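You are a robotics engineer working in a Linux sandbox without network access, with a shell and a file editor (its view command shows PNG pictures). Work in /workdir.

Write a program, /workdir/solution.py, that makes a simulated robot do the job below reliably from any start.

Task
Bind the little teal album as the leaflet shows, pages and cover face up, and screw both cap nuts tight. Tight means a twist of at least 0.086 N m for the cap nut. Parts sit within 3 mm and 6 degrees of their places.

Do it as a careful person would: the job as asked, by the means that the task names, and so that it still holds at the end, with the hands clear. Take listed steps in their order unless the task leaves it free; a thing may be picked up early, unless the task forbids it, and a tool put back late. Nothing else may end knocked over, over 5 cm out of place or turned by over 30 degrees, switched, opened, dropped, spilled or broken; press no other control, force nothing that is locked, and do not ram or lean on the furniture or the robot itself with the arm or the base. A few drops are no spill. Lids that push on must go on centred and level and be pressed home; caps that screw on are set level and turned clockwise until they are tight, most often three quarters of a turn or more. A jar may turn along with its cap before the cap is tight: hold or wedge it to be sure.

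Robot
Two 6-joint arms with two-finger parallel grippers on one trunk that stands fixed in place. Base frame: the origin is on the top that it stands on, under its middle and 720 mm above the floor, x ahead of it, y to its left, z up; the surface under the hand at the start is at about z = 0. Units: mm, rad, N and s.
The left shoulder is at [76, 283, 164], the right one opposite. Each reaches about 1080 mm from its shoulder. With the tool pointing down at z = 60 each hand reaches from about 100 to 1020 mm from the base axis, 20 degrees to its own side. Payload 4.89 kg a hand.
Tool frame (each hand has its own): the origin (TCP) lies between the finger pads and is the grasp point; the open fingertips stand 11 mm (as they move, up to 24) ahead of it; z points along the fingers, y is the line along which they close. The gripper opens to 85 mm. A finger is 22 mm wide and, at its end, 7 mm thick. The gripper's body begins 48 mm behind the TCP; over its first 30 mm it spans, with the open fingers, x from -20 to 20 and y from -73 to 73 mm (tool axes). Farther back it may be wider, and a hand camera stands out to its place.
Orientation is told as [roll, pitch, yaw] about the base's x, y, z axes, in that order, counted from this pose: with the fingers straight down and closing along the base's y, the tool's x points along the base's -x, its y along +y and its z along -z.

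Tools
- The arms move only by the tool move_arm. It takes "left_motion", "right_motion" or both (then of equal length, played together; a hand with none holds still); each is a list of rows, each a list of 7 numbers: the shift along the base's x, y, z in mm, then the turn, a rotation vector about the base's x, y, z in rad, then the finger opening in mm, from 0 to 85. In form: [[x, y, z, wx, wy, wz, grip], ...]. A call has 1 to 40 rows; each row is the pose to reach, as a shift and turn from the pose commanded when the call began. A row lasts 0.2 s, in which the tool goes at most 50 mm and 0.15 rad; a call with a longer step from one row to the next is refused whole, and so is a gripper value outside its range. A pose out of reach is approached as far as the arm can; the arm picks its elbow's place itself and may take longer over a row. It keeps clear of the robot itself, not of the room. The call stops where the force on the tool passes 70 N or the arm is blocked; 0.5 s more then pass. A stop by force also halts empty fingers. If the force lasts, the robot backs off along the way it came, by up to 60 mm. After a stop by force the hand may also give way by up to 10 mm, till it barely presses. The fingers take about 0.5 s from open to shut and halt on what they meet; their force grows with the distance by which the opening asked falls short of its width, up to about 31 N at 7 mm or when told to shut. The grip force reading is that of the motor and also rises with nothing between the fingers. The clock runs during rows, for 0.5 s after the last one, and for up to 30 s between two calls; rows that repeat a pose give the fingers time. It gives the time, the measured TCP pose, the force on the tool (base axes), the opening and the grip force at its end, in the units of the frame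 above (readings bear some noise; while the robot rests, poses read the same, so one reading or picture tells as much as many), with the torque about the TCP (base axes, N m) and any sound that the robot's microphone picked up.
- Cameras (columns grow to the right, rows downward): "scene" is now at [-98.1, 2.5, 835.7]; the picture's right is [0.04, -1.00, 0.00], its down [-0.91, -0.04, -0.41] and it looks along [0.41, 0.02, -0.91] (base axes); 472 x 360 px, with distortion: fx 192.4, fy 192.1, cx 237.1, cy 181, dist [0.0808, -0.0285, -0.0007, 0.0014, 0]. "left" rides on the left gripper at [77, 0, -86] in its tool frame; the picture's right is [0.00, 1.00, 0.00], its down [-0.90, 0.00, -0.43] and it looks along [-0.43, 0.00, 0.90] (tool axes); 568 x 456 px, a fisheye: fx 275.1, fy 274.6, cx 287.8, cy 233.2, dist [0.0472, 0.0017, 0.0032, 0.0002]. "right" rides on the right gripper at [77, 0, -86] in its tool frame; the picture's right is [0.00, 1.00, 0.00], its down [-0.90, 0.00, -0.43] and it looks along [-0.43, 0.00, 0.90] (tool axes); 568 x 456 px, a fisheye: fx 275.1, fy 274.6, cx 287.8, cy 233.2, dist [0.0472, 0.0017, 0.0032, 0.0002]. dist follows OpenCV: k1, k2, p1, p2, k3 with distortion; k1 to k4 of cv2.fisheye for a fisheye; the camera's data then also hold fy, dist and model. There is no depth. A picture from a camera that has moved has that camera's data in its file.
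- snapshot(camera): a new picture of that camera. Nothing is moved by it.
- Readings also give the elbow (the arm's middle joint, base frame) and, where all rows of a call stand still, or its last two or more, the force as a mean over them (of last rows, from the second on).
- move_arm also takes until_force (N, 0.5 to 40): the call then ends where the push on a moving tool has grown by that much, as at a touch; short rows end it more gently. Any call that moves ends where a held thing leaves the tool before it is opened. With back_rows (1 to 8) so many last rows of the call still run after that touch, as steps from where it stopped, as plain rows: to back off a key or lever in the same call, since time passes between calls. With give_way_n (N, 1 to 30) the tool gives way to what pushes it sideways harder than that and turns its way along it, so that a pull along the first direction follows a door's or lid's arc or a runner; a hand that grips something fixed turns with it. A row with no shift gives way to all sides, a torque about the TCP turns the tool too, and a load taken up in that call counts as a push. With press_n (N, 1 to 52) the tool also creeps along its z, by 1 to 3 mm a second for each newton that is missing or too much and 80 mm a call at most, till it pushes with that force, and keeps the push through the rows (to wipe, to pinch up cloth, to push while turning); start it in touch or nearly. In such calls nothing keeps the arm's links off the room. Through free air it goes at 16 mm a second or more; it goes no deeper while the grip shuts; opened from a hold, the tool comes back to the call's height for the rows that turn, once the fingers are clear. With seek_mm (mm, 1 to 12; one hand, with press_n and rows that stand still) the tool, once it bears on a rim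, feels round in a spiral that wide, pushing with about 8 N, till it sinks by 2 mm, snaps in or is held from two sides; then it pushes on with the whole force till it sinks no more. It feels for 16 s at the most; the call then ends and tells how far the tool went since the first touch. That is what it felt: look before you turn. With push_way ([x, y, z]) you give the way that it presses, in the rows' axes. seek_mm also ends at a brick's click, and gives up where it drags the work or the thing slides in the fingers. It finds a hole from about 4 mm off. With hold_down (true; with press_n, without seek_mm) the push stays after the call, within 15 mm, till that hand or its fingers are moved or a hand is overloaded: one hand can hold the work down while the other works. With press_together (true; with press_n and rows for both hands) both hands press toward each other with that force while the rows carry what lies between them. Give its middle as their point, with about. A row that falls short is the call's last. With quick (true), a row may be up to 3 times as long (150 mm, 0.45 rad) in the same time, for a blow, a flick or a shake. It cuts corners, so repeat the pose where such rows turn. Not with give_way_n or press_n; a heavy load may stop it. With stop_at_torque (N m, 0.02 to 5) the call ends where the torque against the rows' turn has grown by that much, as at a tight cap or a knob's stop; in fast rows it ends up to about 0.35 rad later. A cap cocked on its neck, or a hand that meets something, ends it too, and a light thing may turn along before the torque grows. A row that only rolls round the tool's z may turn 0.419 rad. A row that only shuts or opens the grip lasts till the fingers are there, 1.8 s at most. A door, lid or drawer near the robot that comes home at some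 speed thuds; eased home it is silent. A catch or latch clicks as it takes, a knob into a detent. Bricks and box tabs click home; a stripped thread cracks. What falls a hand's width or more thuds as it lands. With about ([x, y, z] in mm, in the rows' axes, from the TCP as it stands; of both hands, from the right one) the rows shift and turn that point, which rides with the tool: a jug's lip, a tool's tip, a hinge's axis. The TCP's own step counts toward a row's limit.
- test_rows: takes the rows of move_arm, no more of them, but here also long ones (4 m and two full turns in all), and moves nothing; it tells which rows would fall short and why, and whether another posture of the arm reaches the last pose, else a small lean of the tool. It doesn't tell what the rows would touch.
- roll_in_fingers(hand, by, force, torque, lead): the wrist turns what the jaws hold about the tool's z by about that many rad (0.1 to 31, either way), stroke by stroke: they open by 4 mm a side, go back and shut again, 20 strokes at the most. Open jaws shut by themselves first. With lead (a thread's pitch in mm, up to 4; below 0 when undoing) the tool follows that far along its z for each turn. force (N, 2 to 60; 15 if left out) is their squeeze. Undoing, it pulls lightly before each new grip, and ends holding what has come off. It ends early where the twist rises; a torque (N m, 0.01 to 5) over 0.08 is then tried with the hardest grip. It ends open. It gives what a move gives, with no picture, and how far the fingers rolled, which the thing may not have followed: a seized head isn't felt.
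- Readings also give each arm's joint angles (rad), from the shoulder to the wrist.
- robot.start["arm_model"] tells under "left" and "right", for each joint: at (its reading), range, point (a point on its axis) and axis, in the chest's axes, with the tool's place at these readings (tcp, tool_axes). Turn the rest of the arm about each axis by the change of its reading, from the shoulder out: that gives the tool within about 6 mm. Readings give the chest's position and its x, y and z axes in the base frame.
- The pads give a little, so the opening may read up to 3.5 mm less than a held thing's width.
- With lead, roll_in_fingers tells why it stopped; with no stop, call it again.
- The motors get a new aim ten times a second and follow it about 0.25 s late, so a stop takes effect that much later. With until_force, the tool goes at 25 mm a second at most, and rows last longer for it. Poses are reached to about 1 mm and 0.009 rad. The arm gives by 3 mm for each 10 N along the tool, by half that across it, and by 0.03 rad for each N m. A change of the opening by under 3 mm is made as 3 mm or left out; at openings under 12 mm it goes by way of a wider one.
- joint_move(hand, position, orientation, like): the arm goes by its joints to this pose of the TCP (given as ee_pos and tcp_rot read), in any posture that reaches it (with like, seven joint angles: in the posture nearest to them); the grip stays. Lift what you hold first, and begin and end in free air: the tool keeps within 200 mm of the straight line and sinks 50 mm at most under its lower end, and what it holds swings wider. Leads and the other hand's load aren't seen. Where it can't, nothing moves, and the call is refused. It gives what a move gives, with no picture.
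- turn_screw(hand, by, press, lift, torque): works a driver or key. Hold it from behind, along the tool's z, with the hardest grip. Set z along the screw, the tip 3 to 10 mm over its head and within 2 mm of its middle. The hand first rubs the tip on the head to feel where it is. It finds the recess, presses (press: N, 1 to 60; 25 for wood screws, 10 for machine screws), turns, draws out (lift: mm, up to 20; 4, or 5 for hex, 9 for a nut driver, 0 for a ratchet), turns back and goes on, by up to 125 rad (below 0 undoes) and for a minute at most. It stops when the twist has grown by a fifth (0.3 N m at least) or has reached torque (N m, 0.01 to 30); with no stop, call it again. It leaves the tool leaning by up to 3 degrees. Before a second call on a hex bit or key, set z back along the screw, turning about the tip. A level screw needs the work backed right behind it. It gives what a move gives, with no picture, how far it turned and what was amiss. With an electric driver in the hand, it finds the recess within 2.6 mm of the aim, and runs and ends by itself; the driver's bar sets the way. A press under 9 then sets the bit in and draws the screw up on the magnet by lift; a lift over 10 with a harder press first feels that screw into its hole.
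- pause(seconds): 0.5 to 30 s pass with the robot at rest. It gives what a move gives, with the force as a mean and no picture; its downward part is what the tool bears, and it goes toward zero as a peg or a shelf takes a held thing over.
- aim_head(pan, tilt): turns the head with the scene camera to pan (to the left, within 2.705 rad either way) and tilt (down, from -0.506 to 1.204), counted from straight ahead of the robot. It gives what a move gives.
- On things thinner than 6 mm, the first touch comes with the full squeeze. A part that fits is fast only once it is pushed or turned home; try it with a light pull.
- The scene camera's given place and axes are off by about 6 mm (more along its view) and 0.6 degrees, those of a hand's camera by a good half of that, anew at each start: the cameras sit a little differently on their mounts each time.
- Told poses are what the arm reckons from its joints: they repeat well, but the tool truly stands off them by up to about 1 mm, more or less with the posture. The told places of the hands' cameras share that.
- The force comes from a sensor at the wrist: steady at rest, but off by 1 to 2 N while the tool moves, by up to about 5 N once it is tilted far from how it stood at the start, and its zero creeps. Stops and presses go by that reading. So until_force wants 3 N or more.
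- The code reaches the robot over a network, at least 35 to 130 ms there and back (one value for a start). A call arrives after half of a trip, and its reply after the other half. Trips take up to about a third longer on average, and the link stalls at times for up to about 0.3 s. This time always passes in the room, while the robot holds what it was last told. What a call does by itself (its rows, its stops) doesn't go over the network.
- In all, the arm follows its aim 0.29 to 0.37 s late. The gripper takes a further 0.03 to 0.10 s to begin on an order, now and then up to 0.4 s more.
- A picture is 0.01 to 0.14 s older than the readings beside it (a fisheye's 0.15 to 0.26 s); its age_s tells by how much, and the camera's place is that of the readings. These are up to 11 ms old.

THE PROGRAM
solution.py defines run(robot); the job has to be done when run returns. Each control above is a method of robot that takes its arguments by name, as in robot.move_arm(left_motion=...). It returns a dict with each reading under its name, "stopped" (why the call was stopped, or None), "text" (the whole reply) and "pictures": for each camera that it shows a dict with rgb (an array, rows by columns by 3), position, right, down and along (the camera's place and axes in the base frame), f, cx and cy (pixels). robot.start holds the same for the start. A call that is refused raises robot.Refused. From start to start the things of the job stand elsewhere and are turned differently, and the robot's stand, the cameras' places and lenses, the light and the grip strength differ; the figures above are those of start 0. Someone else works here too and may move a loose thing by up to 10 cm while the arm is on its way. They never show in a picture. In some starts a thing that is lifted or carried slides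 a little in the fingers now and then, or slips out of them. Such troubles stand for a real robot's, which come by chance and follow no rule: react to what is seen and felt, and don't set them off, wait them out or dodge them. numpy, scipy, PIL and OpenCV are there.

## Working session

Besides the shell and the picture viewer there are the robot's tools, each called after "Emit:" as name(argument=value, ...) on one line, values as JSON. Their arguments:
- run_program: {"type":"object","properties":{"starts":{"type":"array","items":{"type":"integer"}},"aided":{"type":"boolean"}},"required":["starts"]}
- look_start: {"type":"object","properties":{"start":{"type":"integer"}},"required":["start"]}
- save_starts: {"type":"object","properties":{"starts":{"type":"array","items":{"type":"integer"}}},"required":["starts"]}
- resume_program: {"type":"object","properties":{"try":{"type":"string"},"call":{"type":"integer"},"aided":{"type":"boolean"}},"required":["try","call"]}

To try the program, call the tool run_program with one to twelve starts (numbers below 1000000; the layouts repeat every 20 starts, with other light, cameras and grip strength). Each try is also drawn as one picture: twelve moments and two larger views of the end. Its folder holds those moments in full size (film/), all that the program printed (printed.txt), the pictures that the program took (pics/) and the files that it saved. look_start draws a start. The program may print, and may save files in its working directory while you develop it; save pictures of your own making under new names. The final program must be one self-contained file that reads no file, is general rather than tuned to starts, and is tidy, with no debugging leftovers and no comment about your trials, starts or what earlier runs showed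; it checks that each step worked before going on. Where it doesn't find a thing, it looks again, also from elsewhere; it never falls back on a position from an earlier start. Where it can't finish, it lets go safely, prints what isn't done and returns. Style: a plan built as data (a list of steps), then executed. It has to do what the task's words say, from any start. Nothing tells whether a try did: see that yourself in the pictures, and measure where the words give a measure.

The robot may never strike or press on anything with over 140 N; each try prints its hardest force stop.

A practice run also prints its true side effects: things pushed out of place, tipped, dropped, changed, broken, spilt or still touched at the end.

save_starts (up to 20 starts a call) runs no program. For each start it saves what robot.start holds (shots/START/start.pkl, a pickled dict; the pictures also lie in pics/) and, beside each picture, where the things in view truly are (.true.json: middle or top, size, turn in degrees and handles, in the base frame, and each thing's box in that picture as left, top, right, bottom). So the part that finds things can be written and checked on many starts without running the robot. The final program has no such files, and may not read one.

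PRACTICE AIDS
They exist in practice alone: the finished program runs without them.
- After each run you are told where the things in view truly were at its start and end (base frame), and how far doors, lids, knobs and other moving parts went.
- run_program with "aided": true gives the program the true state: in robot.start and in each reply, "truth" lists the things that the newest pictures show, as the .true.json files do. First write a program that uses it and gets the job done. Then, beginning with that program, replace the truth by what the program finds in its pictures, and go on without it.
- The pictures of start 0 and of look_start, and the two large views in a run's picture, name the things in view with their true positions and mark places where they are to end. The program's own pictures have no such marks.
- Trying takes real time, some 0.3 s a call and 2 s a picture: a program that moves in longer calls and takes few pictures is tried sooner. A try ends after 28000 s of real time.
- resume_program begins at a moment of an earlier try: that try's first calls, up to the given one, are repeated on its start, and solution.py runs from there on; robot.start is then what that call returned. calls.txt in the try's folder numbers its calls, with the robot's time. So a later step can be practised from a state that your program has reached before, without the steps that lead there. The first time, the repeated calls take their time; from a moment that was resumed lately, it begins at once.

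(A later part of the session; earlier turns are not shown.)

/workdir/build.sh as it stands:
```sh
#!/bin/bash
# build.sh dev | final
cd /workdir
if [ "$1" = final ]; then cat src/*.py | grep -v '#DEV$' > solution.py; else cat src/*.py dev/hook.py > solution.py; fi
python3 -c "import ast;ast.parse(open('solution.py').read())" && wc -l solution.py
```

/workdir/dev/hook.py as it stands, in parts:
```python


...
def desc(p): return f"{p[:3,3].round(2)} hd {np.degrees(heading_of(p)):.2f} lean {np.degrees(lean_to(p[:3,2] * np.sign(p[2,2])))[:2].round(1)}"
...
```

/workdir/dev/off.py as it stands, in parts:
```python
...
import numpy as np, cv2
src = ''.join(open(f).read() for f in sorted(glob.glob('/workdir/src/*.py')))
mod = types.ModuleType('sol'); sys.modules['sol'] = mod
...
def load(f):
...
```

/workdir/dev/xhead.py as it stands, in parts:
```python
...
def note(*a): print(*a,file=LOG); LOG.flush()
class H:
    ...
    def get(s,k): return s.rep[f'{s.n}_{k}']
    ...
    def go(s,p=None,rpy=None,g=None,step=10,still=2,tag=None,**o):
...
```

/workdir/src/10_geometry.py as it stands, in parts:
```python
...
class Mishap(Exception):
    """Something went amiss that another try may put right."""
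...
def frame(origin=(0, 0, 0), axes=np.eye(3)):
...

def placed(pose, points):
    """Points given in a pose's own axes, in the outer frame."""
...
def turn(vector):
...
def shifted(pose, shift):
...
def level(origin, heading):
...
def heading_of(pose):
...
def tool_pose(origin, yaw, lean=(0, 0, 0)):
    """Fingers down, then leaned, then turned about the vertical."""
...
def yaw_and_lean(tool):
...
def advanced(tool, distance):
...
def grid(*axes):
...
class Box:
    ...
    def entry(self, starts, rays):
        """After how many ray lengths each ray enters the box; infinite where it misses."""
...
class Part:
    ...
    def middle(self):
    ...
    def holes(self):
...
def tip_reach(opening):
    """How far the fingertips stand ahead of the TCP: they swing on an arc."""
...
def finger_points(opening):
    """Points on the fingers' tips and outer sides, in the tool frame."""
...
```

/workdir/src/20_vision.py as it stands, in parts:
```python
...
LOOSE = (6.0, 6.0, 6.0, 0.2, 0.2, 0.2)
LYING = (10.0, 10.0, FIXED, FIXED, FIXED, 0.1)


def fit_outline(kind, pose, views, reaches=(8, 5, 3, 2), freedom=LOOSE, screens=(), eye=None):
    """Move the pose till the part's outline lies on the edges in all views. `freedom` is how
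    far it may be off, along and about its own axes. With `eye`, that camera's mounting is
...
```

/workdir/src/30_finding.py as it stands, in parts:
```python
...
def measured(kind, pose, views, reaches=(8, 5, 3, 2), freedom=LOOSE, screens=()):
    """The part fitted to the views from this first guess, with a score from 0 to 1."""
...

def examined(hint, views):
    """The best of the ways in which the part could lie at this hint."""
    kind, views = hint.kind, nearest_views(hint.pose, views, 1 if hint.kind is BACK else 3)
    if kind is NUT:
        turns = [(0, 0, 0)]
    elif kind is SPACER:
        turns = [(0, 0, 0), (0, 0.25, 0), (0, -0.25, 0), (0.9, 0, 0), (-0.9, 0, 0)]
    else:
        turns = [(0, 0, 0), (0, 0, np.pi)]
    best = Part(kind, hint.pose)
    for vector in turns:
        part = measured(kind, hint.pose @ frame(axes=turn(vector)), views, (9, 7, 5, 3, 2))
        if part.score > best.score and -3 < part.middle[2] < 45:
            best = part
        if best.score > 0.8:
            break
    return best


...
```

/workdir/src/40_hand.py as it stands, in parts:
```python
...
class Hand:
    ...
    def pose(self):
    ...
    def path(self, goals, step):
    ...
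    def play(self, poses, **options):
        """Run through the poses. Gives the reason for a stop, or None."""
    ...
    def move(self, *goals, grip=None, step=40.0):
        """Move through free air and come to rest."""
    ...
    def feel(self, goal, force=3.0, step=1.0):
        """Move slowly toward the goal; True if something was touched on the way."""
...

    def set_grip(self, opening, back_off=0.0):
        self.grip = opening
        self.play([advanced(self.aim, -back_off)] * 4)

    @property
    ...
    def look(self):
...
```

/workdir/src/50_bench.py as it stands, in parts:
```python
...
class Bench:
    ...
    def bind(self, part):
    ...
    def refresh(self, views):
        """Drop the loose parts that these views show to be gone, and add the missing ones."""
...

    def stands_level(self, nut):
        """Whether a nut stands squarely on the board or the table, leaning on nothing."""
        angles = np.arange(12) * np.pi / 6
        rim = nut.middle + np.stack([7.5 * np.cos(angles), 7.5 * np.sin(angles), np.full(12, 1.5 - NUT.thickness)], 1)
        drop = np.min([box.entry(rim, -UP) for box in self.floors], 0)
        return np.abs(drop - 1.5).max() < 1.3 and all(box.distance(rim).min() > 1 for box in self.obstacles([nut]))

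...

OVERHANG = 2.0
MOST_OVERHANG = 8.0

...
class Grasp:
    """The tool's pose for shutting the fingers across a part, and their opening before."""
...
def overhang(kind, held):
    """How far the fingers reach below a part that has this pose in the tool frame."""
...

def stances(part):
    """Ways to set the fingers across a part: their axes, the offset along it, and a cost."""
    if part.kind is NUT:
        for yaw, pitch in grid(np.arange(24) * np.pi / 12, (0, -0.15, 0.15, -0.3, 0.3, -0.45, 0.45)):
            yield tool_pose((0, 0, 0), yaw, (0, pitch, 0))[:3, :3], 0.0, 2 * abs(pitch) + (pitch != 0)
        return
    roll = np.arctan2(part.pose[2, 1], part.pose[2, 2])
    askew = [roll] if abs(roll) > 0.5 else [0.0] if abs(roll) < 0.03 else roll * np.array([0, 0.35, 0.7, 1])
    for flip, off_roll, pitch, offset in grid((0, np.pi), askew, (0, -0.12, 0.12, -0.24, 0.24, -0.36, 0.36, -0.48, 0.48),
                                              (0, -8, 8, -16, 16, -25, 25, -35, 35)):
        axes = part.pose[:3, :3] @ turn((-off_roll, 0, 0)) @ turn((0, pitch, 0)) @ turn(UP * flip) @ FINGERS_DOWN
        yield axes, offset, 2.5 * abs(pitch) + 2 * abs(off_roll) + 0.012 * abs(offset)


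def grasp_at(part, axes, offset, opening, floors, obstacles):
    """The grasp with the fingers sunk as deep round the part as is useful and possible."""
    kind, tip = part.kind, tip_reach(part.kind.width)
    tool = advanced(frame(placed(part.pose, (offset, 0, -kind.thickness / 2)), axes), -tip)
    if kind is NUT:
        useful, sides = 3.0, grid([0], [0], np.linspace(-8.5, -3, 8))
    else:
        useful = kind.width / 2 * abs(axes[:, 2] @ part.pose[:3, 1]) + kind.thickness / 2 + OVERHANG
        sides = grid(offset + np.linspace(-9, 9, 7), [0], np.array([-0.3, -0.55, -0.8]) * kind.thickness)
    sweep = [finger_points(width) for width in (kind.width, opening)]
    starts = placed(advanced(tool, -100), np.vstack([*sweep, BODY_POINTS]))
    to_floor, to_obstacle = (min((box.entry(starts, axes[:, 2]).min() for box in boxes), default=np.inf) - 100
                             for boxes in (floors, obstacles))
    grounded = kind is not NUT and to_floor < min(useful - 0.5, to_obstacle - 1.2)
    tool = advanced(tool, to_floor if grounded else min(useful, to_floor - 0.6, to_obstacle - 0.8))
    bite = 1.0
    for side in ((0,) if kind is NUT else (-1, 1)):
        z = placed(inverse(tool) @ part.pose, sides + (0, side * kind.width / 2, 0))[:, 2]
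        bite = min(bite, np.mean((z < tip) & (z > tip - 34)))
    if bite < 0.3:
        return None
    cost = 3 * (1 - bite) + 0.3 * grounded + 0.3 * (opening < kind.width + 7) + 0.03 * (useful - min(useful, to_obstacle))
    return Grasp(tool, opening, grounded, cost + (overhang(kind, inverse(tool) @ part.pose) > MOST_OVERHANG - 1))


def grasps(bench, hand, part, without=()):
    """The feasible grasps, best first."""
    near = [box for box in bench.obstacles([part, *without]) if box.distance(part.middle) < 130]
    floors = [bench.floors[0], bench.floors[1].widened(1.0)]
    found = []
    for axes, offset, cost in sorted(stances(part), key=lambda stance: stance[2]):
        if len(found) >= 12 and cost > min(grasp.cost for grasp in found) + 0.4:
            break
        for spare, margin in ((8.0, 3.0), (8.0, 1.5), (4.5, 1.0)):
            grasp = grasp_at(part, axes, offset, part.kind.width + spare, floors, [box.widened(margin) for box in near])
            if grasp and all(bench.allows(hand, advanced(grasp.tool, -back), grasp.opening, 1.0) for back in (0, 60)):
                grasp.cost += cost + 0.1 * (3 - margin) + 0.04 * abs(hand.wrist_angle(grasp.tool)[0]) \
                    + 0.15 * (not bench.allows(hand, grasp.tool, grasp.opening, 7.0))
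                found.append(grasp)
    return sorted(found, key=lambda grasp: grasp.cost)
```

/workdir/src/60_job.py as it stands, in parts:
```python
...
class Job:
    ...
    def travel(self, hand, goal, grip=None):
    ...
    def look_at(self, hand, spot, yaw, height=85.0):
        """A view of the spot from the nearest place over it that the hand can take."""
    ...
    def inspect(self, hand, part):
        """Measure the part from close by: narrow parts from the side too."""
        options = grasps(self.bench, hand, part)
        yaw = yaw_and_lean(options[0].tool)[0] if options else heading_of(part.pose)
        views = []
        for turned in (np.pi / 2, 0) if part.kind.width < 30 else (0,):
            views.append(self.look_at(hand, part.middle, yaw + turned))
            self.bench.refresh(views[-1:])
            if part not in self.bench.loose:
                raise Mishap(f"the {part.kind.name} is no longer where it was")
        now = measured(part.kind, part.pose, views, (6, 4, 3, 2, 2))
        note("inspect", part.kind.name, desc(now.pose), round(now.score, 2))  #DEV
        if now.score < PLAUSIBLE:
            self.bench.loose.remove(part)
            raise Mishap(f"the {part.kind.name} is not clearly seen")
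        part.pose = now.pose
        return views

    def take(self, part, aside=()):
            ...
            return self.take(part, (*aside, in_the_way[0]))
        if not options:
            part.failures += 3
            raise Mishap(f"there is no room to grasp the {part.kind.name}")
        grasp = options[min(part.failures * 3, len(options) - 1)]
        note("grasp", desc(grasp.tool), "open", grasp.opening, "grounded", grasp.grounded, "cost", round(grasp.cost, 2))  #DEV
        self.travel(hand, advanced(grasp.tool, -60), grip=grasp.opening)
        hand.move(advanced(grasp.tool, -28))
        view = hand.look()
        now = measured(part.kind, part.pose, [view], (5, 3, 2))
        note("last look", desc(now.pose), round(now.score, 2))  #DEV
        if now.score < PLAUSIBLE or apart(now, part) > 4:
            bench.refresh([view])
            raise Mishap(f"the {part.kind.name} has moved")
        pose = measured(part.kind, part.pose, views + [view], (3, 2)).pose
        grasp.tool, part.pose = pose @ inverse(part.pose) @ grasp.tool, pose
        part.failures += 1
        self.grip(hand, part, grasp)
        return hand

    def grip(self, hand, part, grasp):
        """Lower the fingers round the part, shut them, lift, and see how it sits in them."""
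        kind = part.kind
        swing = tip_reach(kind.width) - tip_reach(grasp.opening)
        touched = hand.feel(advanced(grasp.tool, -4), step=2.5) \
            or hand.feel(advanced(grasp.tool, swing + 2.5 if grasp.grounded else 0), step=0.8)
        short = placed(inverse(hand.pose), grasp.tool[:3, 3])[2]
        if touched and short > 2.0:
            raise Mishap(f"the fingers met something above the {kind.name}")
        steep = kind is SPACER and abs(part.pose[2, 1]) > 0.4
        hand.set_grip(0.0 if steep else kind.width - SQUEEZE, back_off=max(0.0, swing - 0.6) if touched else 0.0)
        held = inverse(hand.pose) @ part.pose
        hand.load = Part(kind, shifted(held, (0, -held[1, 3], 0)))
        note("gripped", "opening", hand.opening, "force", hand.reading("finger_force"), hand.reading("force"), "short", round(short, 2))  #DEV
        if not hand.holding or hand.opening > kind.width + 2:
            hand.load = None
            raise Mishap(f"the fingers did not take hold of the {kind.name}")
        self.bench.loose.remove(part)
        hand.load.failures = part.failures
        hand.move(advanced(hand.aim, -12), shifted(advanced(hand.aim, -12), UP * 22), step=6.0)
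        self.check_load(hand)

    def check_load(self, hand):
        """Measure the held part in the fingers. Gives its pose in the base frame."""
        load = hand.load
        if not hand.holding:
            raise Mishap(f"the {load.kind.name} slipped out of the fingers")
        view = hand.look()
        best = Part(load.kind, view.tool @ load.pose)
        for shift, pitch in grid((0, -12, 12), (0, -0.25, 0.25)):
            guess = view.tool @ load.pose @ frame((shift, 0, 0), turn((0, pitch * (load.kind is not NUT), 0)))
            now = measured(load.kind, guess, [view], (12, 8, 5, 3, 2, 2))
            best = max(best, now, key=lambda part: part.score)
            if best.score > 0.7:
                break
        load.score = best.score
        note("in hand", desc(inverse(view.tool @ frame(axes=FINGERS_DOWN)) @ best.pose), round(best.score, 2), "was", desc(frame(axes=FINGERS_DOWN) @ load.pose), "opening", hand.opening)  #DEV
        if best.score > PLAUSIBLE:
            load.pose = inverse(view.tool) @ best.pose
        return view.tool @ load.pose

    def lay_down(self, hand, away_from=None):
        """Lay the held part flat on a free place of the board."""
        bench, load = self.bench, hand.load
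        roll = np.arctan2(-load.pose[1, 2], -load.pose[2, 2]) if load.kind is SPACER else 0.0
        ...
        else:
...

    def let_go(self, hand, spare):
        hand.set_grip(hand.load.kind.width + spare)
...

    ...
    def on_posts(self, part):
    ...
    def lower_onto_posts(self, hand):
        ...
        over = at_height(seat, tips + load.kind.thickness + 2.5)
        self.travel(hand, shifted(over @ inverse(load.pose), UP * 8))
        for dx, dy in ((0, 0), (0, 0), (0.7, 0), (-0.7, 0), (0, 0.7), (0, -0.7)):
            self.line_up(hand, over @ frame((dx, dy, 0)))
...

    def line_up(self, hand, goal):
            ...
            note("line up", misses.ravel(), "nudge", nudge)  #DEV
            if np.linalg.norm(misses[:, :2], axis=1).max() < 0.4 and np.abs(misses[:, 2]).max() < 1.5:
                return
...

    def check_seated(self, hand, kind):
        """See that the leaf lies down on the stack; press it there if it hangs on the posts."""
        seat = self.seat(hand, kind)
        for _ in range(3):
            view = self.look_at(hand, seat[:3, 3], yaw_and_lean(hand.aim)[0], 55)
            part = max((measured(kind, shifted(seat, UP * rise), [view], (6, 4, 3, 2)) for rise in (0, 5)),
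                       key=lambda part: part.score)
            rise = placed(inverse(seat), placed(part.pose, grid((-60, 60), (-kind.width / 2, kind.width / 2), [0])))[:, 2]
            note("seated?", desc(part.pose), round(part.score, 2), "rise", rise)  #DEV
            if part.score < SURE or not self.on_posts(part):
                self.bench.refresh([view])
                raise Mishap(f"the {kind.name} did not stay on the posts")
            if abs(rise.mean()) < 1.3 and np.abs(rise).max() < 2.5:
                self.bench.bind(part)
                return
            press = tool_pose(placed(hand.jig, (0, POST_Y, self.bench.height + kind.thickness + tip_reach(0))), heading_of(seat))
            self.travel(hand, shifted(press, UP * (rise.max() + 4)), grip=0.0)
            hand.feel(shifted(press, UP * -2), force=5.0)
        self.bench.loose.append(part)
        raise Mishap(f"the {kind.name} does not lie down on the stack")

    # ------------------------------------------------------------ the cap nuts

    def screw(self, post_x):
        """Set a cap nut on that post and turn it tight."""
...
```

```bash
cd /workdir; cat > dev/sub.py <<'EOF'
def sub(f,a,b):
    f='/workdir/src/'+{'g':'10_geometry','v':'20_vision','f':'30_finding','h':'40_hand','b':'50_bench','j':'60_job'}.get(f,f)+'.py'
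    s=open(f).read(); assert s.count(a)==1,(f,a,s.count(a)); open(f,'w').write(s.replace(a,b))
def between(f,a,z,b):
    """replace from the start of a up to (not including) z"""
    f='/workdir/src/'+{'g':'10_geometry','v':'20_vision','f':'30_finding','h':'40_hand','b':'50_bench','j':'60_job'}.get(f,f)+'.py'
    s=open(f).read(); assert s.count(a)==1,(f,a,s.count(a)); i=s.index(a); k=s.index(z,i+len(a)) if z else len(s)
    open(f,'w').write(s[:i]+b+s[k:])
EOF
python3 - <<'EOF'
import sys; sys.path.insert(0,'/workdir/dev')
from sub import *
sub('v','''LYING = (10.0, 10.0, FIXED, FIXED, FIXED, 0.1)
''','''LYING = (10.0, 10.0, FIXED, FIXED, FIXED, 0.1)
HELD = (0.5, 0.3, 0.4, 0.01, 0.005, 0.008)
SLIDING = (6.0, 0.4, 6.0, 0.03, 0.2, 0.01)
THREADED = (0.4, 0.4, 3.0, 0.05, 0.03, 0.008)
''')
sub('f','''def examined(hint, views):''','''def in_fingers(expected, view):
    """The held part as the view shows it: where it is expected, unless it has plainly slid."""
    kind = expected.kind

    def fitted(pose, reaches, freedom):
        fit = fit_outline(kind, pose, [view], reaches, freedom if kind is not NUT else (*freedom[:3], FIXED, FIXED, FIXED))
        return Part(kind, fit.pose, float(np.nanmean(fit.sides)))
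    best = steady = fitted(expected.pose, (2.5, 2), HELD)
    pivot = frame(placed(view.tool, (0, 0, tip_reach(view.opening) - 3)), view.tool[:3, :3])
    slides = grid((0, -7, 7, -15, 15), [0] if kind is NUT else (0, -0.12, 0.12, -0.26, 0.26, -0.45, 0.45))
    for shift, pitch in sorted(slides, key=lambda slide: abs(slide[0]) + 50 * abs(slide[1])):
        if best.score > 0.76:
            break
        guess = pivot @ frame((shift, 0, 0), turn((0, pitch, 0))) @ inverse(pivot) @ expected.pose
        slid = fitted(fitted(guess, (9, 6, 4, 3), SLIDING).pose, (2, 2), SLIDING)
        if slid.score > max(best.score, steady.score + 0.12, 0.55):
            best = slid
    return best


def examined(hint, views):''')
# grasp model
between('b','def grasp_at(','def grasps(','''def grasp_at(part, axes, offset, opening, floors, obstacles):
    """The grasp with the fingers sunk as deep round the part as is useful and possible."""
    kind, tip = part.kind, tip_reach(part.kind.width)
    tool = advanced(frame(placed(part.pose, (offset, 0, -kind.thickness / 2)), axes), -tip)
    useful = 3.0 if kind is NUT else kind.width / 2 * abs(axes[:, 2] @ part.pose[:3, 1]) + kind.thickness / 2 + OVERHANG
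    sweep = [finger_points(width) for width in (kind.width, opening)]
    starts = placed(advanced(tool, -100), np.vstack([*sweep, BODY_POINTS]))
    to_floor, to_obstacle = (min((box.entry(starts, axes[:, 2]).min() for box in boxes), default=np.inf) - 100
                             for boxes in (floors, obstacles))
    grounded = kind is not NUT and to_floor < min(useful - 0.5, to_obstacle - 1.2)
    tool = advanced(tool, to_floor if grounded else min(useful, to_floor - 0.6, to_obstacle - 0.8))
    held = inverse(tool) @ part.pose
    if kind is NUT:
        bite, enough = tip - placed(held, (0, 0, -NUT_DOME))[2], 7.0
    else:
        rims = [placed(held, grid(offset + np.linspace(-20, 20, 41), [side * kind.width / 2], [0])) for side in (-1, 1)]
        bite = min(tip - rim[np.abs(rim[:, 0]) < FINGER_WIDTH / 2, 2].min(initial=np.inf) for rim in rims)
        # The pads' straight ends ride up a thin edge; their corners do not.
        bite, enough = bite - 1.5 * (abs(held[2, 0]) < 0.11), 3.0
    if bite < 0.42 * enough:
        return None
    cost = 2.5 * max(0.0, 1 - bite / enough) + 0.3 * grounded + 0.3 * (opening < kind.width + 7) \\
        + 0.03 * (useful - min(useful, to_obstacle))
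    return Grasp(tool, opening, grounded, cost + (overhang(kind, held) > MOST_OVERHANG - 1))


''')
sub('b','OVERHANG = 2.0\n','OVERHANG = 2.5\n')
sub('b','(0, -0.12, 0.12, -0.24, 0.24, -0.36, 0.36, -0.48, 0.48),','(0, -0.16, 0.16, -0.26, 0.26, -0.36, 0.36, -0.48, 0.48),')
sub('b','''    def stands_level(self, nut):''','''    def settled(self, part, views):
        """The part measured anew as lying flat on the board or the table, if it does."""
        kind = part.kind
        underside = placed(part.pose, grid((-kind.length / 2, kind.length / 2), (-kind.width / 2, kind.width / 2), [-kind.thickness]))
        floor = 5 + part.middle[2] - min(box.entry(part.middle + 5 * UP, -UP) for box in self.floors)
        if abs(underside[:, 2].mean() - floor) > 1.3 or np.abs(underside[:, 2] - floor).max() > 2.6:
            return part
        flat = measured(kind, level((*part.middle[:2], floor + kind.thickness), heading_of(part.pose)), views, (3, 2, 2), LYING)
        return flat if flat.score > 0.9 * part.score else part

    def stands_level(self, nut):''')
sub('j','''        now = measured(part.kind, part.pose, views, (6, 4, 3, 2, 2))
''','''        now = self.bench.settled(measured(part.kind, part.pose, views, (6, 4, 3, 2, 2)), views)
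''')
sub('j','''        pose = measured(part.kind, part.pose, views + [view], (3, 2)).pose
''','''        pose = bench.settled(measured(part.kind, part.pose, views + [view], (3, 2)), views + [view]).pose
''')
sub('j','''        hand.set_grip(0.0 if steep else kind.width - SQUEEZE, back_off=max(0.0, swing - 0.6) if touched else 0.0)
''','''        if touched and swing > 0.8:
            hand.move(advanced(hand.aim, 0.4 - swing))
        hand.set_grip(0.0 if steep else kind.width - SQUEEZE)
''')
sub('j','''        hand.move(advanced(hand.aim, -12), shifted(advanced(hand.aim, -12), UP * 22), step=6.0)
''','''        hand.move(shifted(hand.aim, UP * 30), step=6.0)
''')
sub('h','''    def set_grip(self, opening, back_off=0.0):
        self.grip = opening
        self.play([advanced(self.aim, -back_off)] * 4)
''','''    def set_grip(self, opening):
        self.grip = opening
        self.play([self.aim] * 4)
''')
between('j','''        view = hand.look()
        best = Part(load.kind, view.tool @ load.pose)''','''        load.score = best.score''','''        view = hand.look()
        best = in_fingers(Part(load.kind, view.tool @ load.pose), view)
''')
between('j','''    def check_seated(self, hand, kind):''','''    # ------------------------------------------------------------ the cap nuts''','''    def check_seated(self, hand, kind):
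        """See that the leaf lies down on the stack; press it there if it hangs on the posts."""
        seat = self.seat(hand, kind)
        view = self.look_at(hand, seat[:3, 3], 0.0, 55)
        part = measured(kind, seat, [view], (3, 2, 2), THREADED)
        for rise, pitch in ((5, 0), (4, 0.06), (4, -0.06), (10, 0), (8, 0.12), (8, -0.12)):
            if part.score < 0.7:
                hanging = measured(kind, seat @ frame((0, 0, rise), turn((0, pitch, 0))), [view], (6, 4, 3, 2), THREADED)
                part = hanging if hanging.score > part.score + 0.1 else part
        rise = placed(inverse(seat), part.holes())[:, 2]
        note("seated?", desc(part.pose), round(part.score, 2), "rise", rise)  #DEV
        if part.score < SURE or not self.on_posts(part):
            self.bench.refresh([view])
            raise Mishap(f"the {kind.name} did not stay on the posts")
        if np.abs(rise).max() > 1.3:
            press = tool_pose(placed(hand.jig, (0, POST_Y, self.bench.height + kind.thickness + tip_reach(0))), heading_of(seat))
            self.travel(hand, shifted(press, UP * (rise.max() + 4)), grip=0.0)
            hand.feel(shifted(press, UP * -3), force=6.0)
            if abs(hand.pose[2, 3] - press[2, 3]) > 1.3:
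                self.bench.loose.append(part)
                raise Mishap(f"the {kind.name} does not lie down on the stack")
        self.bench.bind(part)

''')
sub('j','''        self.travel(hand, shifted(over @ inverse(load.pose), UP * 8))
        for dx, dy''','''        self.travel(hand, shifted(over @ inverse(load.pose), UP * 12))
        self.check_load(hand)
        for dx, dy''')
sub('j','''.max() < 0.4 and np.abs(misses[:, 2]).max() < 1.5:''','''.max() < 0.5 and np.abs(misses[:, 2]).max() < 1.5:''')
EOF
grep -n "def \|^class" dev/t8.py; ./build.sh dev; cat dev/t8.py | head -40
```

```text
3:class R: pass
4:def mkhand(n,eye):
7:def bench_of(s):
1448 solution.py
from off import *
mod.note=lambda *a:None; mod.desc=desc
class R: pass
def mkhand(n,eye):
    h=Hand.__new__(Hand); h.name=n; h.side=1 if n=='left' else -1; h.base=np.array([60,420*h.side]); h.grip=85.; h.load=None; h.eye=eye
    return h
def bench_of(s):
    V,ex=load_run(glob.glob(f'/workdir/runs/01[23]_start{s}')[0])
    for n,b in (('left',0),('right',7)):
        ex[n]=fit_outline(BACK,ex[n],V[b:b+7],(4,3,2,2),LYING,eye=V[b].eye).pose
    H=[mkhand('left',V[0].eye),mkhand('right',V[7].eye)]
    V=[V[i] for i in (0,1,2,7,8,9)]
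    f=fit_outline(BOARD,ex['left']@frame((0,40,-3)),V,(8,5,3,2),LYING)
    B=Bench(f.pose,find_leaflet(f.pose,V),[YELLOW,SPACER,PINK,SPACER,CREAM,FRONT,NUT,NUT]); B.refresh(V)
    return B,H
if __name__=='__main__':
  for s in map(int,sys.argv[1:]):
    B,H=bench_of(s); o=[]; t0=time.time()
    for kind in [YELLOW,SPACER,PINK,SPACER,CREAM,FRONT,NUT,NUT]:
        res=[]
        for p in B.lying(kind):
            h=H[0] if p.middle[1]>0 else H[1]
            g=grasps(B,h,p); res.append((g[0].cost if g else 99,p,g))
        if not res: o.append('MISSING '+kind.name); continue
        c,p,g=min(res,key=lambda r:r[0]+10*len(B.lying_on(r[1])))
        t=f"{kind.name[:2]}"
        if g:
            G=g[0]; held=inverse(G.tool)@p.pose; loc=placed(inverse(p.pose),advanced(G.tool,tip_reach(kind.width))[:3,3])
            t+=f" {c:.1f}"
            if c>0.6: t+=f"(dx{loc[0]:.0f} mis{np.degrees(lean_to(-held[:3,2]))[:2].round(0)} oh{overhang(kind,held):.0f} op{G.opening-kind.width:.0f} r{np.degrees(np.arctan2(p.pose[2,1],p.pose[2,2])):.0f})"
            if G.grounded: t+='G'
        else: t+=' NONE'
        if B.lying_on(p): t+=' under '+B.lying_on(p)[0].kind.name
        if kind is NUT and not B.stands_level(p): t+=' TILT'
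        o.append(t); B.loose.remove(p)
    print(s,' | '.join(o),f'{time.time()-t0:.0f}s',flush=True)
```

```bash
cd /workdir; python3 - <<'EOF'
import sys; sys.path.insert(0,'/workdir/dev')
from sub import *
sub('j','''        held = inverse(hand.pose) @ part.pose
''','''        held = inverse(hand.pose) @ (level(part.middle, yaw_and_lean(hand.pose)[0]) if kind is NUT else part.pose)
''')
EOF
./build.sh dev; cd dev; (python3 t8.py 0 1 2 3 4 5 6 7 8 9 > /tmp/t8a.txt 2>&1 &) ; python3 t8.py 10 11 12 13 14 15 16 17 18 19 > /tmp/t8b.txt 2>&1; sleep 5; cat /tmp/t8a.txt /tmp/t8b.txt
```

```text
1448 solution.py
0 ye 0.3 | sp 0.3 | pi 0.9(dx-15 mis[  2. -15.] oh7 op8 r6) | sp 0.7(dx-0 mis[ 0. -9.] oh0 op8 r1)G | cr 0.3 | fr 1.0(dx1 mis[ -0. -21.] oh6 op8 r-0) | ca 0.0 | ca 0.0 1s
1 ye 0.0 | sp 0.8(dx-0 mis[ 0. -9.] oh1 op8 r-6)G | pi 0.7(dx0 mis[ 0. -9.] oh2 op8 r-7)G | sp 1.4(dx-0 mis[ 5. -9.] oh1 op8 r5)G | cr 2.3(dx-0 mis[-6.  9.] oh6 op8 r-17)G | fr 0.6 | ca 0.0 | ca 0.7(dx0 mis[-0.  0.] oh-5 op8 r0) TILT 5s
2 ye 0.0 | sp 0.0 | pi 0.6 | sp 0.8(dx0 mis[ 0. -9.] oh-0 op8 r1)G | cr 0.0 | fr 0.6 | ca 0.0 | ca 0.0 1s
3 ye 1.6(dx16 mis[ 0. -9.] oh0 op8 r0)G | sp 0.0 | pi 0.5 | sp 0.9(dx16 mis[-1. -9.] oh0 op8 r3) | cr 0.1 | fr 0.6 | ca 0.0 TILT | ca 0.0 TILT 3s
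4 ye 0.1 | sp 0.6G | pi 0.0 | sp 1.0(dx-0 mis[0. 9.] oh-0 op8 r-1)G | cr 0.1 | fr 0.6 | ca 0.0 | ca 0.0 TILT 2s
5 ye 0.1 | sp 0.0 | pi 0.1 | sp 0.4 | cr 0.1 | fr 0.5 | ca 0.0 | ca 0.0 1s
6 ye 0.1 | sp 0.0 | pi 0.1 | sp 0.5G | cr 0.0 | fr 0.6 | ca 0.0 | ca 0.0 1s
7 ye 0.1 | sp 0.3 | pi 0.0 | sp 0.9(dx0 mis[3. 9.] oh1 op8 r-3)G | cr 1.5(dx-0 mis[-0. -9.] oh0 op8 r-13)G | fr 0.6 | ca 0.0 TILT | ca 0.8(dx0 mis[-0.  0.] oh-5 op8 r-0) TILT 4s
8 ye 0.0 | sp 0.1 | pi 0.2 | sp 0.8(dx8 mis[ 0. -9.] oh0 op8 r-1)G | cr 0.0 | fr 0.6 | ca 0.0 TILT | ca 1.4(dx0 mis[0. 0.] oh-7 op8 r-0) 1s
9 ye 0.8(dx-0 mis[ 0. -9.] oh1 op8 r-10)G | sp 0.2 | pi 1.1(dx-0 mis[-0. -9.] oh1 op8 r-1)G | sp 0.8(dx-8 mis[-0. -9.] oh0 op8 r1)G | cr 0.1 | fr 0.1 | ca 0.0 TILT | ca 0.0 2s
10 ye 1.2(dx16 mis[-0. -9.] oh1 op8 r1)G | sp 0.1 | pi 0.7(dx-0 mis[ 0. -9.] oh1 op8 r3)G | sp 0.2 | cr 0.0 | fr 0.6 | ca 0.0 TILT | ca 0.0 TILT 2s
11 ye 2.0(dx-0 mis[-5. -9.] oh5 op8 r14)G | sp 0.0 | pi 1.6(dx0 mis[ 4. -9.] oh4 op8 r11)G | sp 0.3G | cr 0.2 | fr 0.6 | ca 0.0 | ca 0.0 TILT 3s
12 ye 0.3 | sp 0.3 | pi 0.2 | sp 1.4(dx0 mis[-3. -9.] oh0 op8 r3)G | cr 0.2 | fr 0.6 | ca 0.0 TILT | ca 0.0 3s
13 ye 0.2 | sp 0.1 | pi 0.8(dx-0 mis[ 0. -9.] oh2 op8 r-4)G | sp 0.7(dx-0 mis[-0. -9.] oh0 op8 r2)G | cr 0.0 | fr 0.6 | ca 0.0 TILT | ca 1.5(dx-0 mis[ 0. -9.] oh-2 op8 r-0) TILT 3s
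14 ye 0.3 | sp 0.0 | pi 0.7(dx-0 mis[-0. -9.] oh1 op8 r-0)G | sp 0.7(dx-0 mis[-0. -9.] oh1 op8 r1)G | cr 0.2 | fr 0.6 | ca 0.0 TILT | MISSING cap nut 1s
15 ye 2.0(dx8 mis[-5. -9.] oh6 op8 r14)G | sp 0.2 | pi 1.3(dx-35 mis[-0. -9.] oh1 op8 r-11)G | sp 0.4 | cr 0.1 | fr 0.1 | ca 0.0 | ca 0.0 TILT 3s
16 ye 0.1 | sp 0.2 | pi 0.3 | sp 0.5G | cr 0.0 | fr 1.0(dx1 mis[ -0. -21.] oh6 op8 r0) | ca 0.0 | ca 0.0 2s
17 ye 0.5 | sp 0.8(dx8 mis[ 0. -9.] oh0 op8 r-13) | pi 0.1 | sp 1.1(dx-25 mis[-0. -9.] oh-0 op8 r-2)G | cr 0.5 | fr 0.7(dx-7 mis[0. 9.] oh4 op8 r1) | ca 0.0 TILT | ca 0.0 TILT 3s
18 ye 0.0 | sp 0.0 | pi 0.4 | sp 0.2 | cr 0.0 | fr 0.6 | ca 0.0 | ca 0.0 1s
19 ye 0.0 | sp 0.4 | pi 0.1 | sp NONE | cr 0.3 | fr 0.6 | ca 0.0 TILT | ca 2.5(dx0 mis[ 0. -9.] oh-5 op8 r-0) TILT 1s
```

```bash
cd /workdir; python3 - <<'EOF'
import sys; sys.path.insert(0,'/workdir/dev')
from sub import *
sub('b','''        bite, enough = tip - placed(held, (0, 0, -NUT_DOME))[2], 7.0
''','''        bite, enough = tip - placed(held, (0, 0, -NUT_DOME))[2], 7.0
    elif on_edge(part):
        bite, enough = tip - placed(held, (offset, 0, 0))[2], 4.0
''')
sub('b','''def stances(part):''','''def on_edge(part):
    """Whether a strip leans so steeply that the fingers will take it by its faces."""
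    return part.kind is SPACER and abs(part.pose[2, 1]) > 0.48


def stances(part):''')
sub('b','[roll] if abs(roll) > 0.5 else','[roll] if on_edge(part) else')
sub('j','''        steep = kind is SPACER and abs(part.pose[2, 1]) > 0.4
''','')
sub('j','hand.set_grip(0.0 if steep else','hand.set_grip(0.0 if on_edge(part) else')
s=open('/workdir/src/60_job.py').read()
i=s.index('    def lay_down'); k=s.index('    def let_go')
s=s[:i]+s[i:k].replace('on_edge','upright')+s[k:]
open('/workdir/src/60_job.py','w').write(s)
EOF
./build.sh dev; cd dev; python3 t8.py 19
```

```text
1454 solution.py
19 ye 0.0 | sp 0.4 | pi 0.1 | sp 3.3(dx16 mis[-49.  -0.] oh12 op8 r49)G | cr 0.3 | fr 0.6 | ca 0.0 TILT | ca 2.5(dx0 mis[ 0. -9.] oh-5 op8 r-0) TILT 1s
```

Emit:
run_program(starts=[6,10,5], aided=true)

```text
start 6: the program ran to its end; ended at 419 s after 226 calls; force stops 0; side effects: none; picture: runs/019_start6/film.png
truly, at the start (base frame, mm): yellow album page middle [395.0, -235.0, 19.0], turned -92.0 degrees; spacer strip middle [404.0, 357.0, 13.0], turned -97.0 degrees; pink album page middle [464.0, 214.0, 11.0], turned -178.0 degrees; spacer strip middle [270.0, -235.0, 8.0], turned 163.0 degrees; cream album page middle [375.0, 98.0, 17.0], turned 101.0 degrees; front cover middle [290.0, -395.0, 18.0], turned -88.0 degrees; cap nut middle [291.0, 115.0, 12.0], turned 30.0 degrees; cap nut middle [395.0, -371.0, 12.0], turned -81.0 degrees; iron heat dial middle [820.0, 45.0, 238.0], turned to 0.0 degrees (shut 0.0, open 270.0); iron middle [820.0, 60.0, 235.0], turned -90.0 degrees; album leaflet middle [570.0, -65.0, 133.0], turned -90.0 degrees; quilt square middle [818.0, -382.0, 160.0], its own corners [[973.0, -210.0, 160.0], [669.0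, -228.0, 163.0], [674.0, -534.0, 161.0], [977.0, -518.0, 167.0]], 100% lying open; ironing board middle [820.0, -350.0, -281.0], turned -90.0 degrees; album project board middle [340.0, -65.0, 8.0], turned -90.0 degrees
truly, at the end (base frame, mm): yellow album page middle [301.0, -65.0, 12.0], turned -90.0 degrees; pink album page middle [301.0, -66.0, 17.0], turned -90.0 degrees; cream album page middle [300.0, -65.0, 20.0], turned -90.0 degrees; front cover middle [290.0, -395.0, 18.0], turned -88.0 degrees; cap nut middle [291.0, 115.0, 12.0], turned 30.0 degrees; cap nut middle [395.0, -371.0, 12.0], turned -81.0 degrees
truly, parts that move: iron heat dial turns from 0 (shut) to 270 (open) degrees: 0 at the start, 0 to 0 on the way, 0 at the end
Stopped: the fingers met something above the front cover. Not done: thread the front cover onto the posts; screw the first cap nut tight; screw the second cap nut tight

start 10: the program ran to its end; ended at 391 s after 206 calls; force stops 0; side effects: none; picture: runs/019_start10/film.png
truly, at the start (base frame, mm): yellow album page middle [340.0, -255.0, 9.0], turned 53.0 degrees; spacer strip middle [210.0, 41.0, 7.0], turned 5.0 degrees; pink album page middle [461.0, 312.0, 8.0], turned 23.0 degrees; spacer strip middle [399.0, -451.0, 17.0], turned -166.0 degrees; cream album page middle [395.0, 105.0, 17.0], turned -91.0 degrees; front cover middle [290.0, -395.0, 18.0], turned -88.0 degrees; cap nut middle [213.0, -165.0, 9.0], turned 152.0 degrees; cap nut middle [397.0, -501.0, 12.0], turned 139.0 degrees; album leaflet middle [570.0, -65.0, 133.0], turned -90.0 degrees; iron heat dial middle [820.0, 45.0, 238.0], turned to 0.0 degrees (shut 0.0, open 270.0); iron middle [820.0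, 60.0, 235.0], turned -90.0 degrees; quilt square middle [818.0, -382.0, 160.0], its own corners [[973.0, -210.0, 160.0], [669.0, -227.0, 163.0], [674.0, -534.0, 161.0], [977.0, -518.0, 167.0]], 100% lying open; album project board middle [340.0, -65.0, 8.0], turned -90.0 degrees; back cover middle [300.0, -65.0, 20.0], turned -90.0 degrees; ironing board middle [820.0, -350.0, -281.0], turned -90.0 degrees
truly, at the end (base frame, mm): yellow album page middle [300.0, -65.0, 12.0], turned -90.0 degrees; pink album page middle [300.0, -65.0, 17.0], turned -90.0 degrees; spacer strip middle [320.0, -65.0, 18.0], turned -90.0 degrees; cream album page middle [335.0, -18.0, 24.0], turned -87.0 degrees; front cover middle [290.0, -395.0, 18.0], turned -88.0 degrees; cap nut middle [213.0, -165.0, 9.0], turned 152.0 degrees; cap nut middle [397.0, -501.0, 12.0], turned 139.0 degrees
truly, parts that move: iron heat dial turns from 0 (shut) to 270 (open) degrees: 0 at the start, 0 to 0 on the way, 0 at the end
Stopped: the fingers did not take hold of the cream page. Not done: thread the cream page onto the posts; thread the front cover onto the posts; screw the first cap nut tight; screw the second cap nut tight

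start 5: the program ran to its end; ended at 370 s after 199 calls; force stops 0; side effects: none; picture: runs/019_start5/film.png
truly, at the start (base frame, mm): yellow album page middle [409.0, -210.0, 16.0], turned -80.0 degrees; spacer strip middle [224.0, 64.0, 8.0], turned -27.0 degrees; pink album page middle [339.0, 293.0, 15.0], turned 71.0 degrees; spacer strip middle [310.0, -310.0, 17.0], turned 66.0 degrees; cream album page middle [350.0, 133.0, 14.0], turned 58.0 degrees; front cover middle [290.0, -395.0, 18.0], turned -88.0 degrees; cap nut middle [318.0, -251.0, 12.0], turned 58.0 degrees; cap nut middle [428.0, -379.0, 12.0], turned -35.0 degrees; quilt square middle [818.0, -382.0, 160.0], its own corners [[973.0, -210.0, 160.0], [669.0, -228.0, 163.0], [674.0, -534.0, 161.0], [977.0, -518.0, 167.0]], 100% lying open; iron heat dial middle [820.0, 45.0, 238.0], turned to 0.0 degrees (shut 0.0, open 270.0); iron middle [820.0, 60.0, 235.0], turned -90.0 degrees; ironing board middle [820.0, -350.0, -281.0], turned -90.0 degrees; album leaflet middle [570.0, -65.0, 133.0], turned -90.0 degrees; album project board middle [340.0, -65.0, 8.0], turned -90.0 degrees
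truly, at the end (base frame, mm): yellow album page middle [300.0, -65.0, 12.0], turned -90.0 degrees; pink album page middle [301.0, -66.0, 17.0], turned -90.0 degrees; cream album page middle [300.0, -65.0, 20.0], turned -90.0 degrees; front cover middle [290.0, -396.0, 18.0], turned -89.0 degrees; cap nut middle [318.0, -251.0, 12.0], turned 58.0 degrees; cap nut middle [428.0, -379.0, 12.0], turned -35.0 degrees
truly, parts that move: iron heat dial turns from 0 (shut) to 270 (open) degrees: 0 at the start, 0 to 0 on the way, 0 at the end
Stopped: the fingers met something above the front cover. Not done: thread the front cover onto the posts; screw the first cap nut tight; screw the second cap nut tight
```

```bash
cd /workdir; cat > dev/lg.sh <<'EOF'
#!/bin/bash
# lg.sh run [from-pattern] : compact log
f=/workdir/runs/$1/log.txt
if [ -n "$2" ]; then sed -n "/$2/,\$p" $f; else cat $f; fi | sed -E 's/ +/ /g; s/\[ /[/g; s/ \]/]/g; s/stopped in row ([0-9]+) \((left|right) hand\): the force on the tool changed by as mu?c?h? /TOUCH /' | cut -c1-${3:-190}
EOF
chmod +x dev/lg.sh; dev/lg.sh 019_start6 'thread the front' | head -24; echo; dev/lg.sh 019_start10 'thread the cream'
```

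```text
[65] ===== thread the front cover onto the posts
[66] shifted cap nut [394.67 -370.86 17.6] hd 0.00 lean [-0. -0.] to [399.77 -373.84 7.33] hd 0.00 lean [-0. -0.] 0.67
[66] inspect front cover [289.59 -395.31 19.19] hd -88.04 lean [-0.3 -0.3] 0.98
[66] grasp [289.44 -392.76 33.07] hd 91.91 lean [-9.4 -0.6] open 65.0 grounded False cost 0.6
[67] last look [289.57 -395.13 19.46] hd -88.03 lean [-0.3 0.3] 0.75
[67] feel fell short [289.16 -390.03 48.5] hd 92.11 lean [-9.2 -0.3] [1.3, -0.4, 0.7]
[67] MISHAP the fingers met something above the front cover
[68] shifted cap nut [399.77 -373.84 7.33] hd 0.00 lean [-0. -0.] to [401.27 -375.03 3.97] hd 0.00 lean [-0. -0.] 0.69
[68] inspect front cover [289.44 -395.49 18.76] hd -88.04 lean [-0.4 -0.1] 0.98
[68] grasp [289.05 -384.93 32.59] hd -88.06 lean [-9.5 -0.4] open 65.0 grounded False cost 0.57
[69] last look [289.54 -395.56 19.23] hd -88.02 lean [0. 0.] 0.97
[69] feel fell short [288.76 -382.53 45.8] hd -88.27 lean [-9.5 -0.6] [0.5, 0.1, 0.2]
[69] MISHAP the fingers met something above the front cover
[70] inspect front cover [289.73 -395.3 19.53] hd -88.09 lean [0.1 -0.4] 0.98
[70] grasp [289.49 -391.31 33.1] hd 91.79 lean [-14.8 -0.9] open 65.0 grounded False cost 0.7
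[71] last look [289.73 -395.38 19.45] hd -88.02 lean [-0.7 0.6] 0.56
[71] feel fell short [289.96 -388.03 44.9] hd 91.99 lean [-14.9 -0.5] [1.1, -0.8, 0.9]
[71] MISHAP the fingers met something above the front cover
[72] inspect front cover [289.49 -395.17 19.46] hd -88.08 lean [0. -0.3] 0.98
[72] grasp [289.59 -400.68 33.35] hd -88.14 lean [-9.2 -0.6] open 65.0 grounded False cost 0.72
[73] last look [289.63 -395.52 19.39] hd -88.02 lean [0. -0.2] 0.98
[73] feel fell short [289.06 -397.83 53.1] hd -88.21 lean [-9.2 -0.4] [0.6, -0.6, 1.0]
[73] MISHAP the fingers met something above the front cover

[51] ===== thread the cream page onto the posts
[52] inspect cream page [394.78 105.14 18.15] hd -91.05 lean [-0.3 0.] 0.97
[52] grasp [394.79 105.21 33.45] hd 88.95 lean [-0.3 0.] open 64.0 grounded False cost 0.05
[53] last look [394.74 104.97 18.1] hd -91.09 lean [-0.5 0.1] 0.99
[53] feel None [395.52 105.15 37.4] hd 88.90 lean [-0.5 0.] [0.1, 0.4, -0.2]
[53] feel None [395.52 105.35 33.1] hd 88.90 lean [-0.5 0.] [0.0, 0.4, 0.0]
[53] gripped opening 55.5 force 19.9 [0.2, 0.5, 0.2] short -0.33
[54] in hand [0.28 0.16 -14.93] hd 0.02 lean [0.1 0.1] 0.97 was [0.18 0. -14.98] hd 0.03 lean [0. 0.1] opening 55.5
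[54] MISHAP the left hand was stopped: stopped in row 8 (left hand): the held thing left the tool; the commanded pose is now the measured one
[55] shifted cap nut [213.72 -164.78 13.49] hd -0.00 lean [-0. 0.] to [211.19 -166.86 12.34] hd -0.00 lean [-0. 0.] 0.33
[58] shifted cap nut [211.19 -166.86 12.34] hd -0.00 lean [-0. 0.] to [211.94 -169.17 8.3] hd -0.00 lean [-0. 0.] 0.62
[58] found cream page [333.29 -17.74 25.42] hd -86.19 lean [-2.9 37.7] 0.82
[59] inspect cream page [333.65 -17.5 26.03] hd -86.24 lean [-2.5 38.8] 0.99
[59] grasp [330.85 15.67 28.55] hd 93.76 lean [27.4 1.8] open 60.5 grounded True cost 5.15
[60] last look [333.85 -18.02 26.53] hd -86.18 lean [-2.6 39.3] 0.94
[60] feel None [330.82 13.45 31.] hd 94.17 lean [27.1 1.4] [-1.3, 1.1, -1.6]
[60] feel TOUCH [331.62 15.35 27.8] hd 94.11 lean [27.1 1.5] [-1.4, 1.2, -0.8]
[60] gripped opening 51.4 force 0.7 [-2.1, -1.1, 1.3] short 0.41
[60] MISHAP the fingers did not take hold of the cream page
[61] inspect cream page [333.65 -17.58 26.15] hd -86.29 lean [-2.5 38.8] 1.0
[61] grasp [330.86 15.66 28.55] hd -86.29 lean [27.5 1.8] open 60.5 grounded True cost 5.1
[62] last look [333.61 -17.87 25.35] hd -86.37 lean [-2.4 38.9] 1.0
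[62] feel None [331.12 13.25 31.2] hd -86.38 lean [27.2 1.8] [-1.2, 1.1, -1.5]
[62] feel TOUCH [330.82 15.45 27.6] hd -86.38 lean [27.2 1.8] [-1.5, 1.1, -1.0]
[62] gripped opening 51.1 force 0.0 [-0.7, 1.8, 1.3] short -0.27
[62] MISHAP the fingers did not take hold of the cream page
[63] inspect cream page [333.66 -17.49 26.49] hd -86.21 lean [-2.4 38.9] 0.99
[63] grasp [332.32 22.4 35.17] hd 99.79 lean [-28.1 8.9] open 60.5 grounded True cost 5.83
[64] last look [334.1 -18.53 24.83] hd -86.28 lean [-3. 38.5] 0.83
[64] feel None [333.12 24.55 36.3] hd 99.79 lean [-29.1 8.6] [3.3, 0.1, 1.1]
[64] feel TOUCH [332.92 22.55 34.3] hd 99.79 lean [-29.1 8.6] [3.5, 0.1, 1.5]
[64] gripped opening 51.4 force 0.3 [3.5, 0.8, 1.9] short 1.54
[64] MISHAP the fingers did not take hold of the cream page
```

```bash
cd /workdir; cat dev/xhead.py > solution.py; cat >> solution.py <<'EOF'
def run(robot):
    h=H(robot,'right')
    h.go([330,-395,200],[0,0,0],85,step=40)
    def test(p,rpy):
        w=(R.from_euler('xyz',rpy)*h.R.inv()).as_rotvec(); d=np.array(p)-h.p
        r=robot.test_rows(right_motion=[[*map(float,d),*map(float,w),85.0]])
        return r
    r=test([289,-395,33],[0,0,1.57]); note({k:v for k,v in r.items() if k not in('pictures','truth')})
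    r=test([320,-395,33],[0,0,1.57]); note({k:v for k,v in r.items() if k not in('pictures','truth')})
    good=r['text']
    for ang in (0.1,1.0):
      for z,rpy in ((25,(0,0,0)),(50,(0,0,0)),(100,(0,0,0)),(200,(0,0,0)),(33,(0,0,1.57)),(33,(0,0,-1.57)),(33,(0.3,0,0)),(33,(-0.3,0,0)),(33,(0,0.3,0)),(33,(0,-0.15,0))):
        lo,hi=100,330
        for _ in range(8):
            m=(lo+hi)/2; p=np.array([60+m*np.cos(ang),-420+m*np.sin(ang),z])
            r=test(p,rpy)
            if r['text']==good: hi=m
            else: lo=m; bad=r['text']
        p=np.array([60+hi*np.cos(ang),-420+hi*np.sin(ang),z]); w=p+R.from_euler('xyz',rpy).apply([0,0,242])
        note(ang,z,rpy,'r',round(hi),'wrist r',round(np.hypot(w[0]-60,w[1]+420)),'wz',round(w[2]),bad[:110].replace('\n',' '))
    note(robot.start['arm_model']['right'])
EOF
```

```text
(no output)
```

Emit:
run_program(starts=[5], aided=true)

```text
start 5: the program ran to its end; ended at 19 s after 163 calls; force stops 0; side effects: none; picture: runs/020_start5/film.png
truly, at the start (base frame, mm): yellow album page middle [409.0, -210.0, 16.0], turned -80.0 degrees; spacer strip middle [224.0, 64.0, 8.0], turned -27.0 degrees; pink album page middle [339.0, 293.0, 15.0], turned 71.0 degrees; spacer strip middle [310.0, -310.0, 17.0], turned 66.0 degrees; cream album page middle [350.0, 133.0, 14.0], turned 58.0 degrees; front cover middle [290.0, -395.0, 18.0], turned -88.0 degrees; cap nut middle [318.0, -251.0, 12.0], turned 58.0 degrees; cap nut middle [428.0, -379.0, 12.0], turned -35.0 degrees; quilt square middle [818.0, -382.0, 160.0], its own corners [[973.0, -210.0, 160.0], [669.0, -228.0, 163.0], [674.0, -534.0, 161.0], [977.0, -518.0, 167.0]], 100% lying open; iron heat dial middle [820.0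, 45.0, 238.0], turned to 0.0 degrees (shut 0.0, open 270.0); iron middle [820.0, 60.0, 235.0], turned -90.0 degrees; ironing board middle [820.0, -350.0, -281.0], turned -90.0 degrees; album leaflet middle [570.0, -65.0, 133.0], turned -90.0 degrees; album project board middle [340.0, -65.0, 8.0], turned -90.0 degrees
truly, at the end (base frame, mm): yellow album page middle [409.0, -210.0, 16.0], turned -80.0 degrees; spacer strip middle [224.0, 64.0, 8.0], turned -27.0 degrees; pink album page middle [339.0, 293.0, 15.0], turned 71.0 degrees; spacer strip middle [315.0, -310.0, 18.0], turned 71.0 degrees; cream album page middle [350.0, 133.0, 14.0], turned 58.0 degrees; front cover middle [290.0, -395.0, 18.0], turned -88.0 degrees; cap nut middle [318.0, -251.0, 12.0], turned 58.0 degrees; cap nut middle [428.0, -379.0, 12.0], turned -35.0 degrees; iron heat dial middle [820.0, 45.0, 238.0], turned to 0.0 degrees (shut 0.0, open 270.0); iron middle [820.0, 60.0, 235.0], turned -90.0 degrees; album leaflet middle [570.0, -65.0, 133.0], turned -90.0 degrees; back cover middle [300.0, -65.0, 20.0], turned -90.0 degrees; album project board middle [340.0, -65.0, 8.0], turned -90.0 degrees
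truly, parts that move: iron heat dial turns from 0 (shut) to 270 (open) degrees: 0 at the start, 0 to 0 on the way, 0 at the end
```

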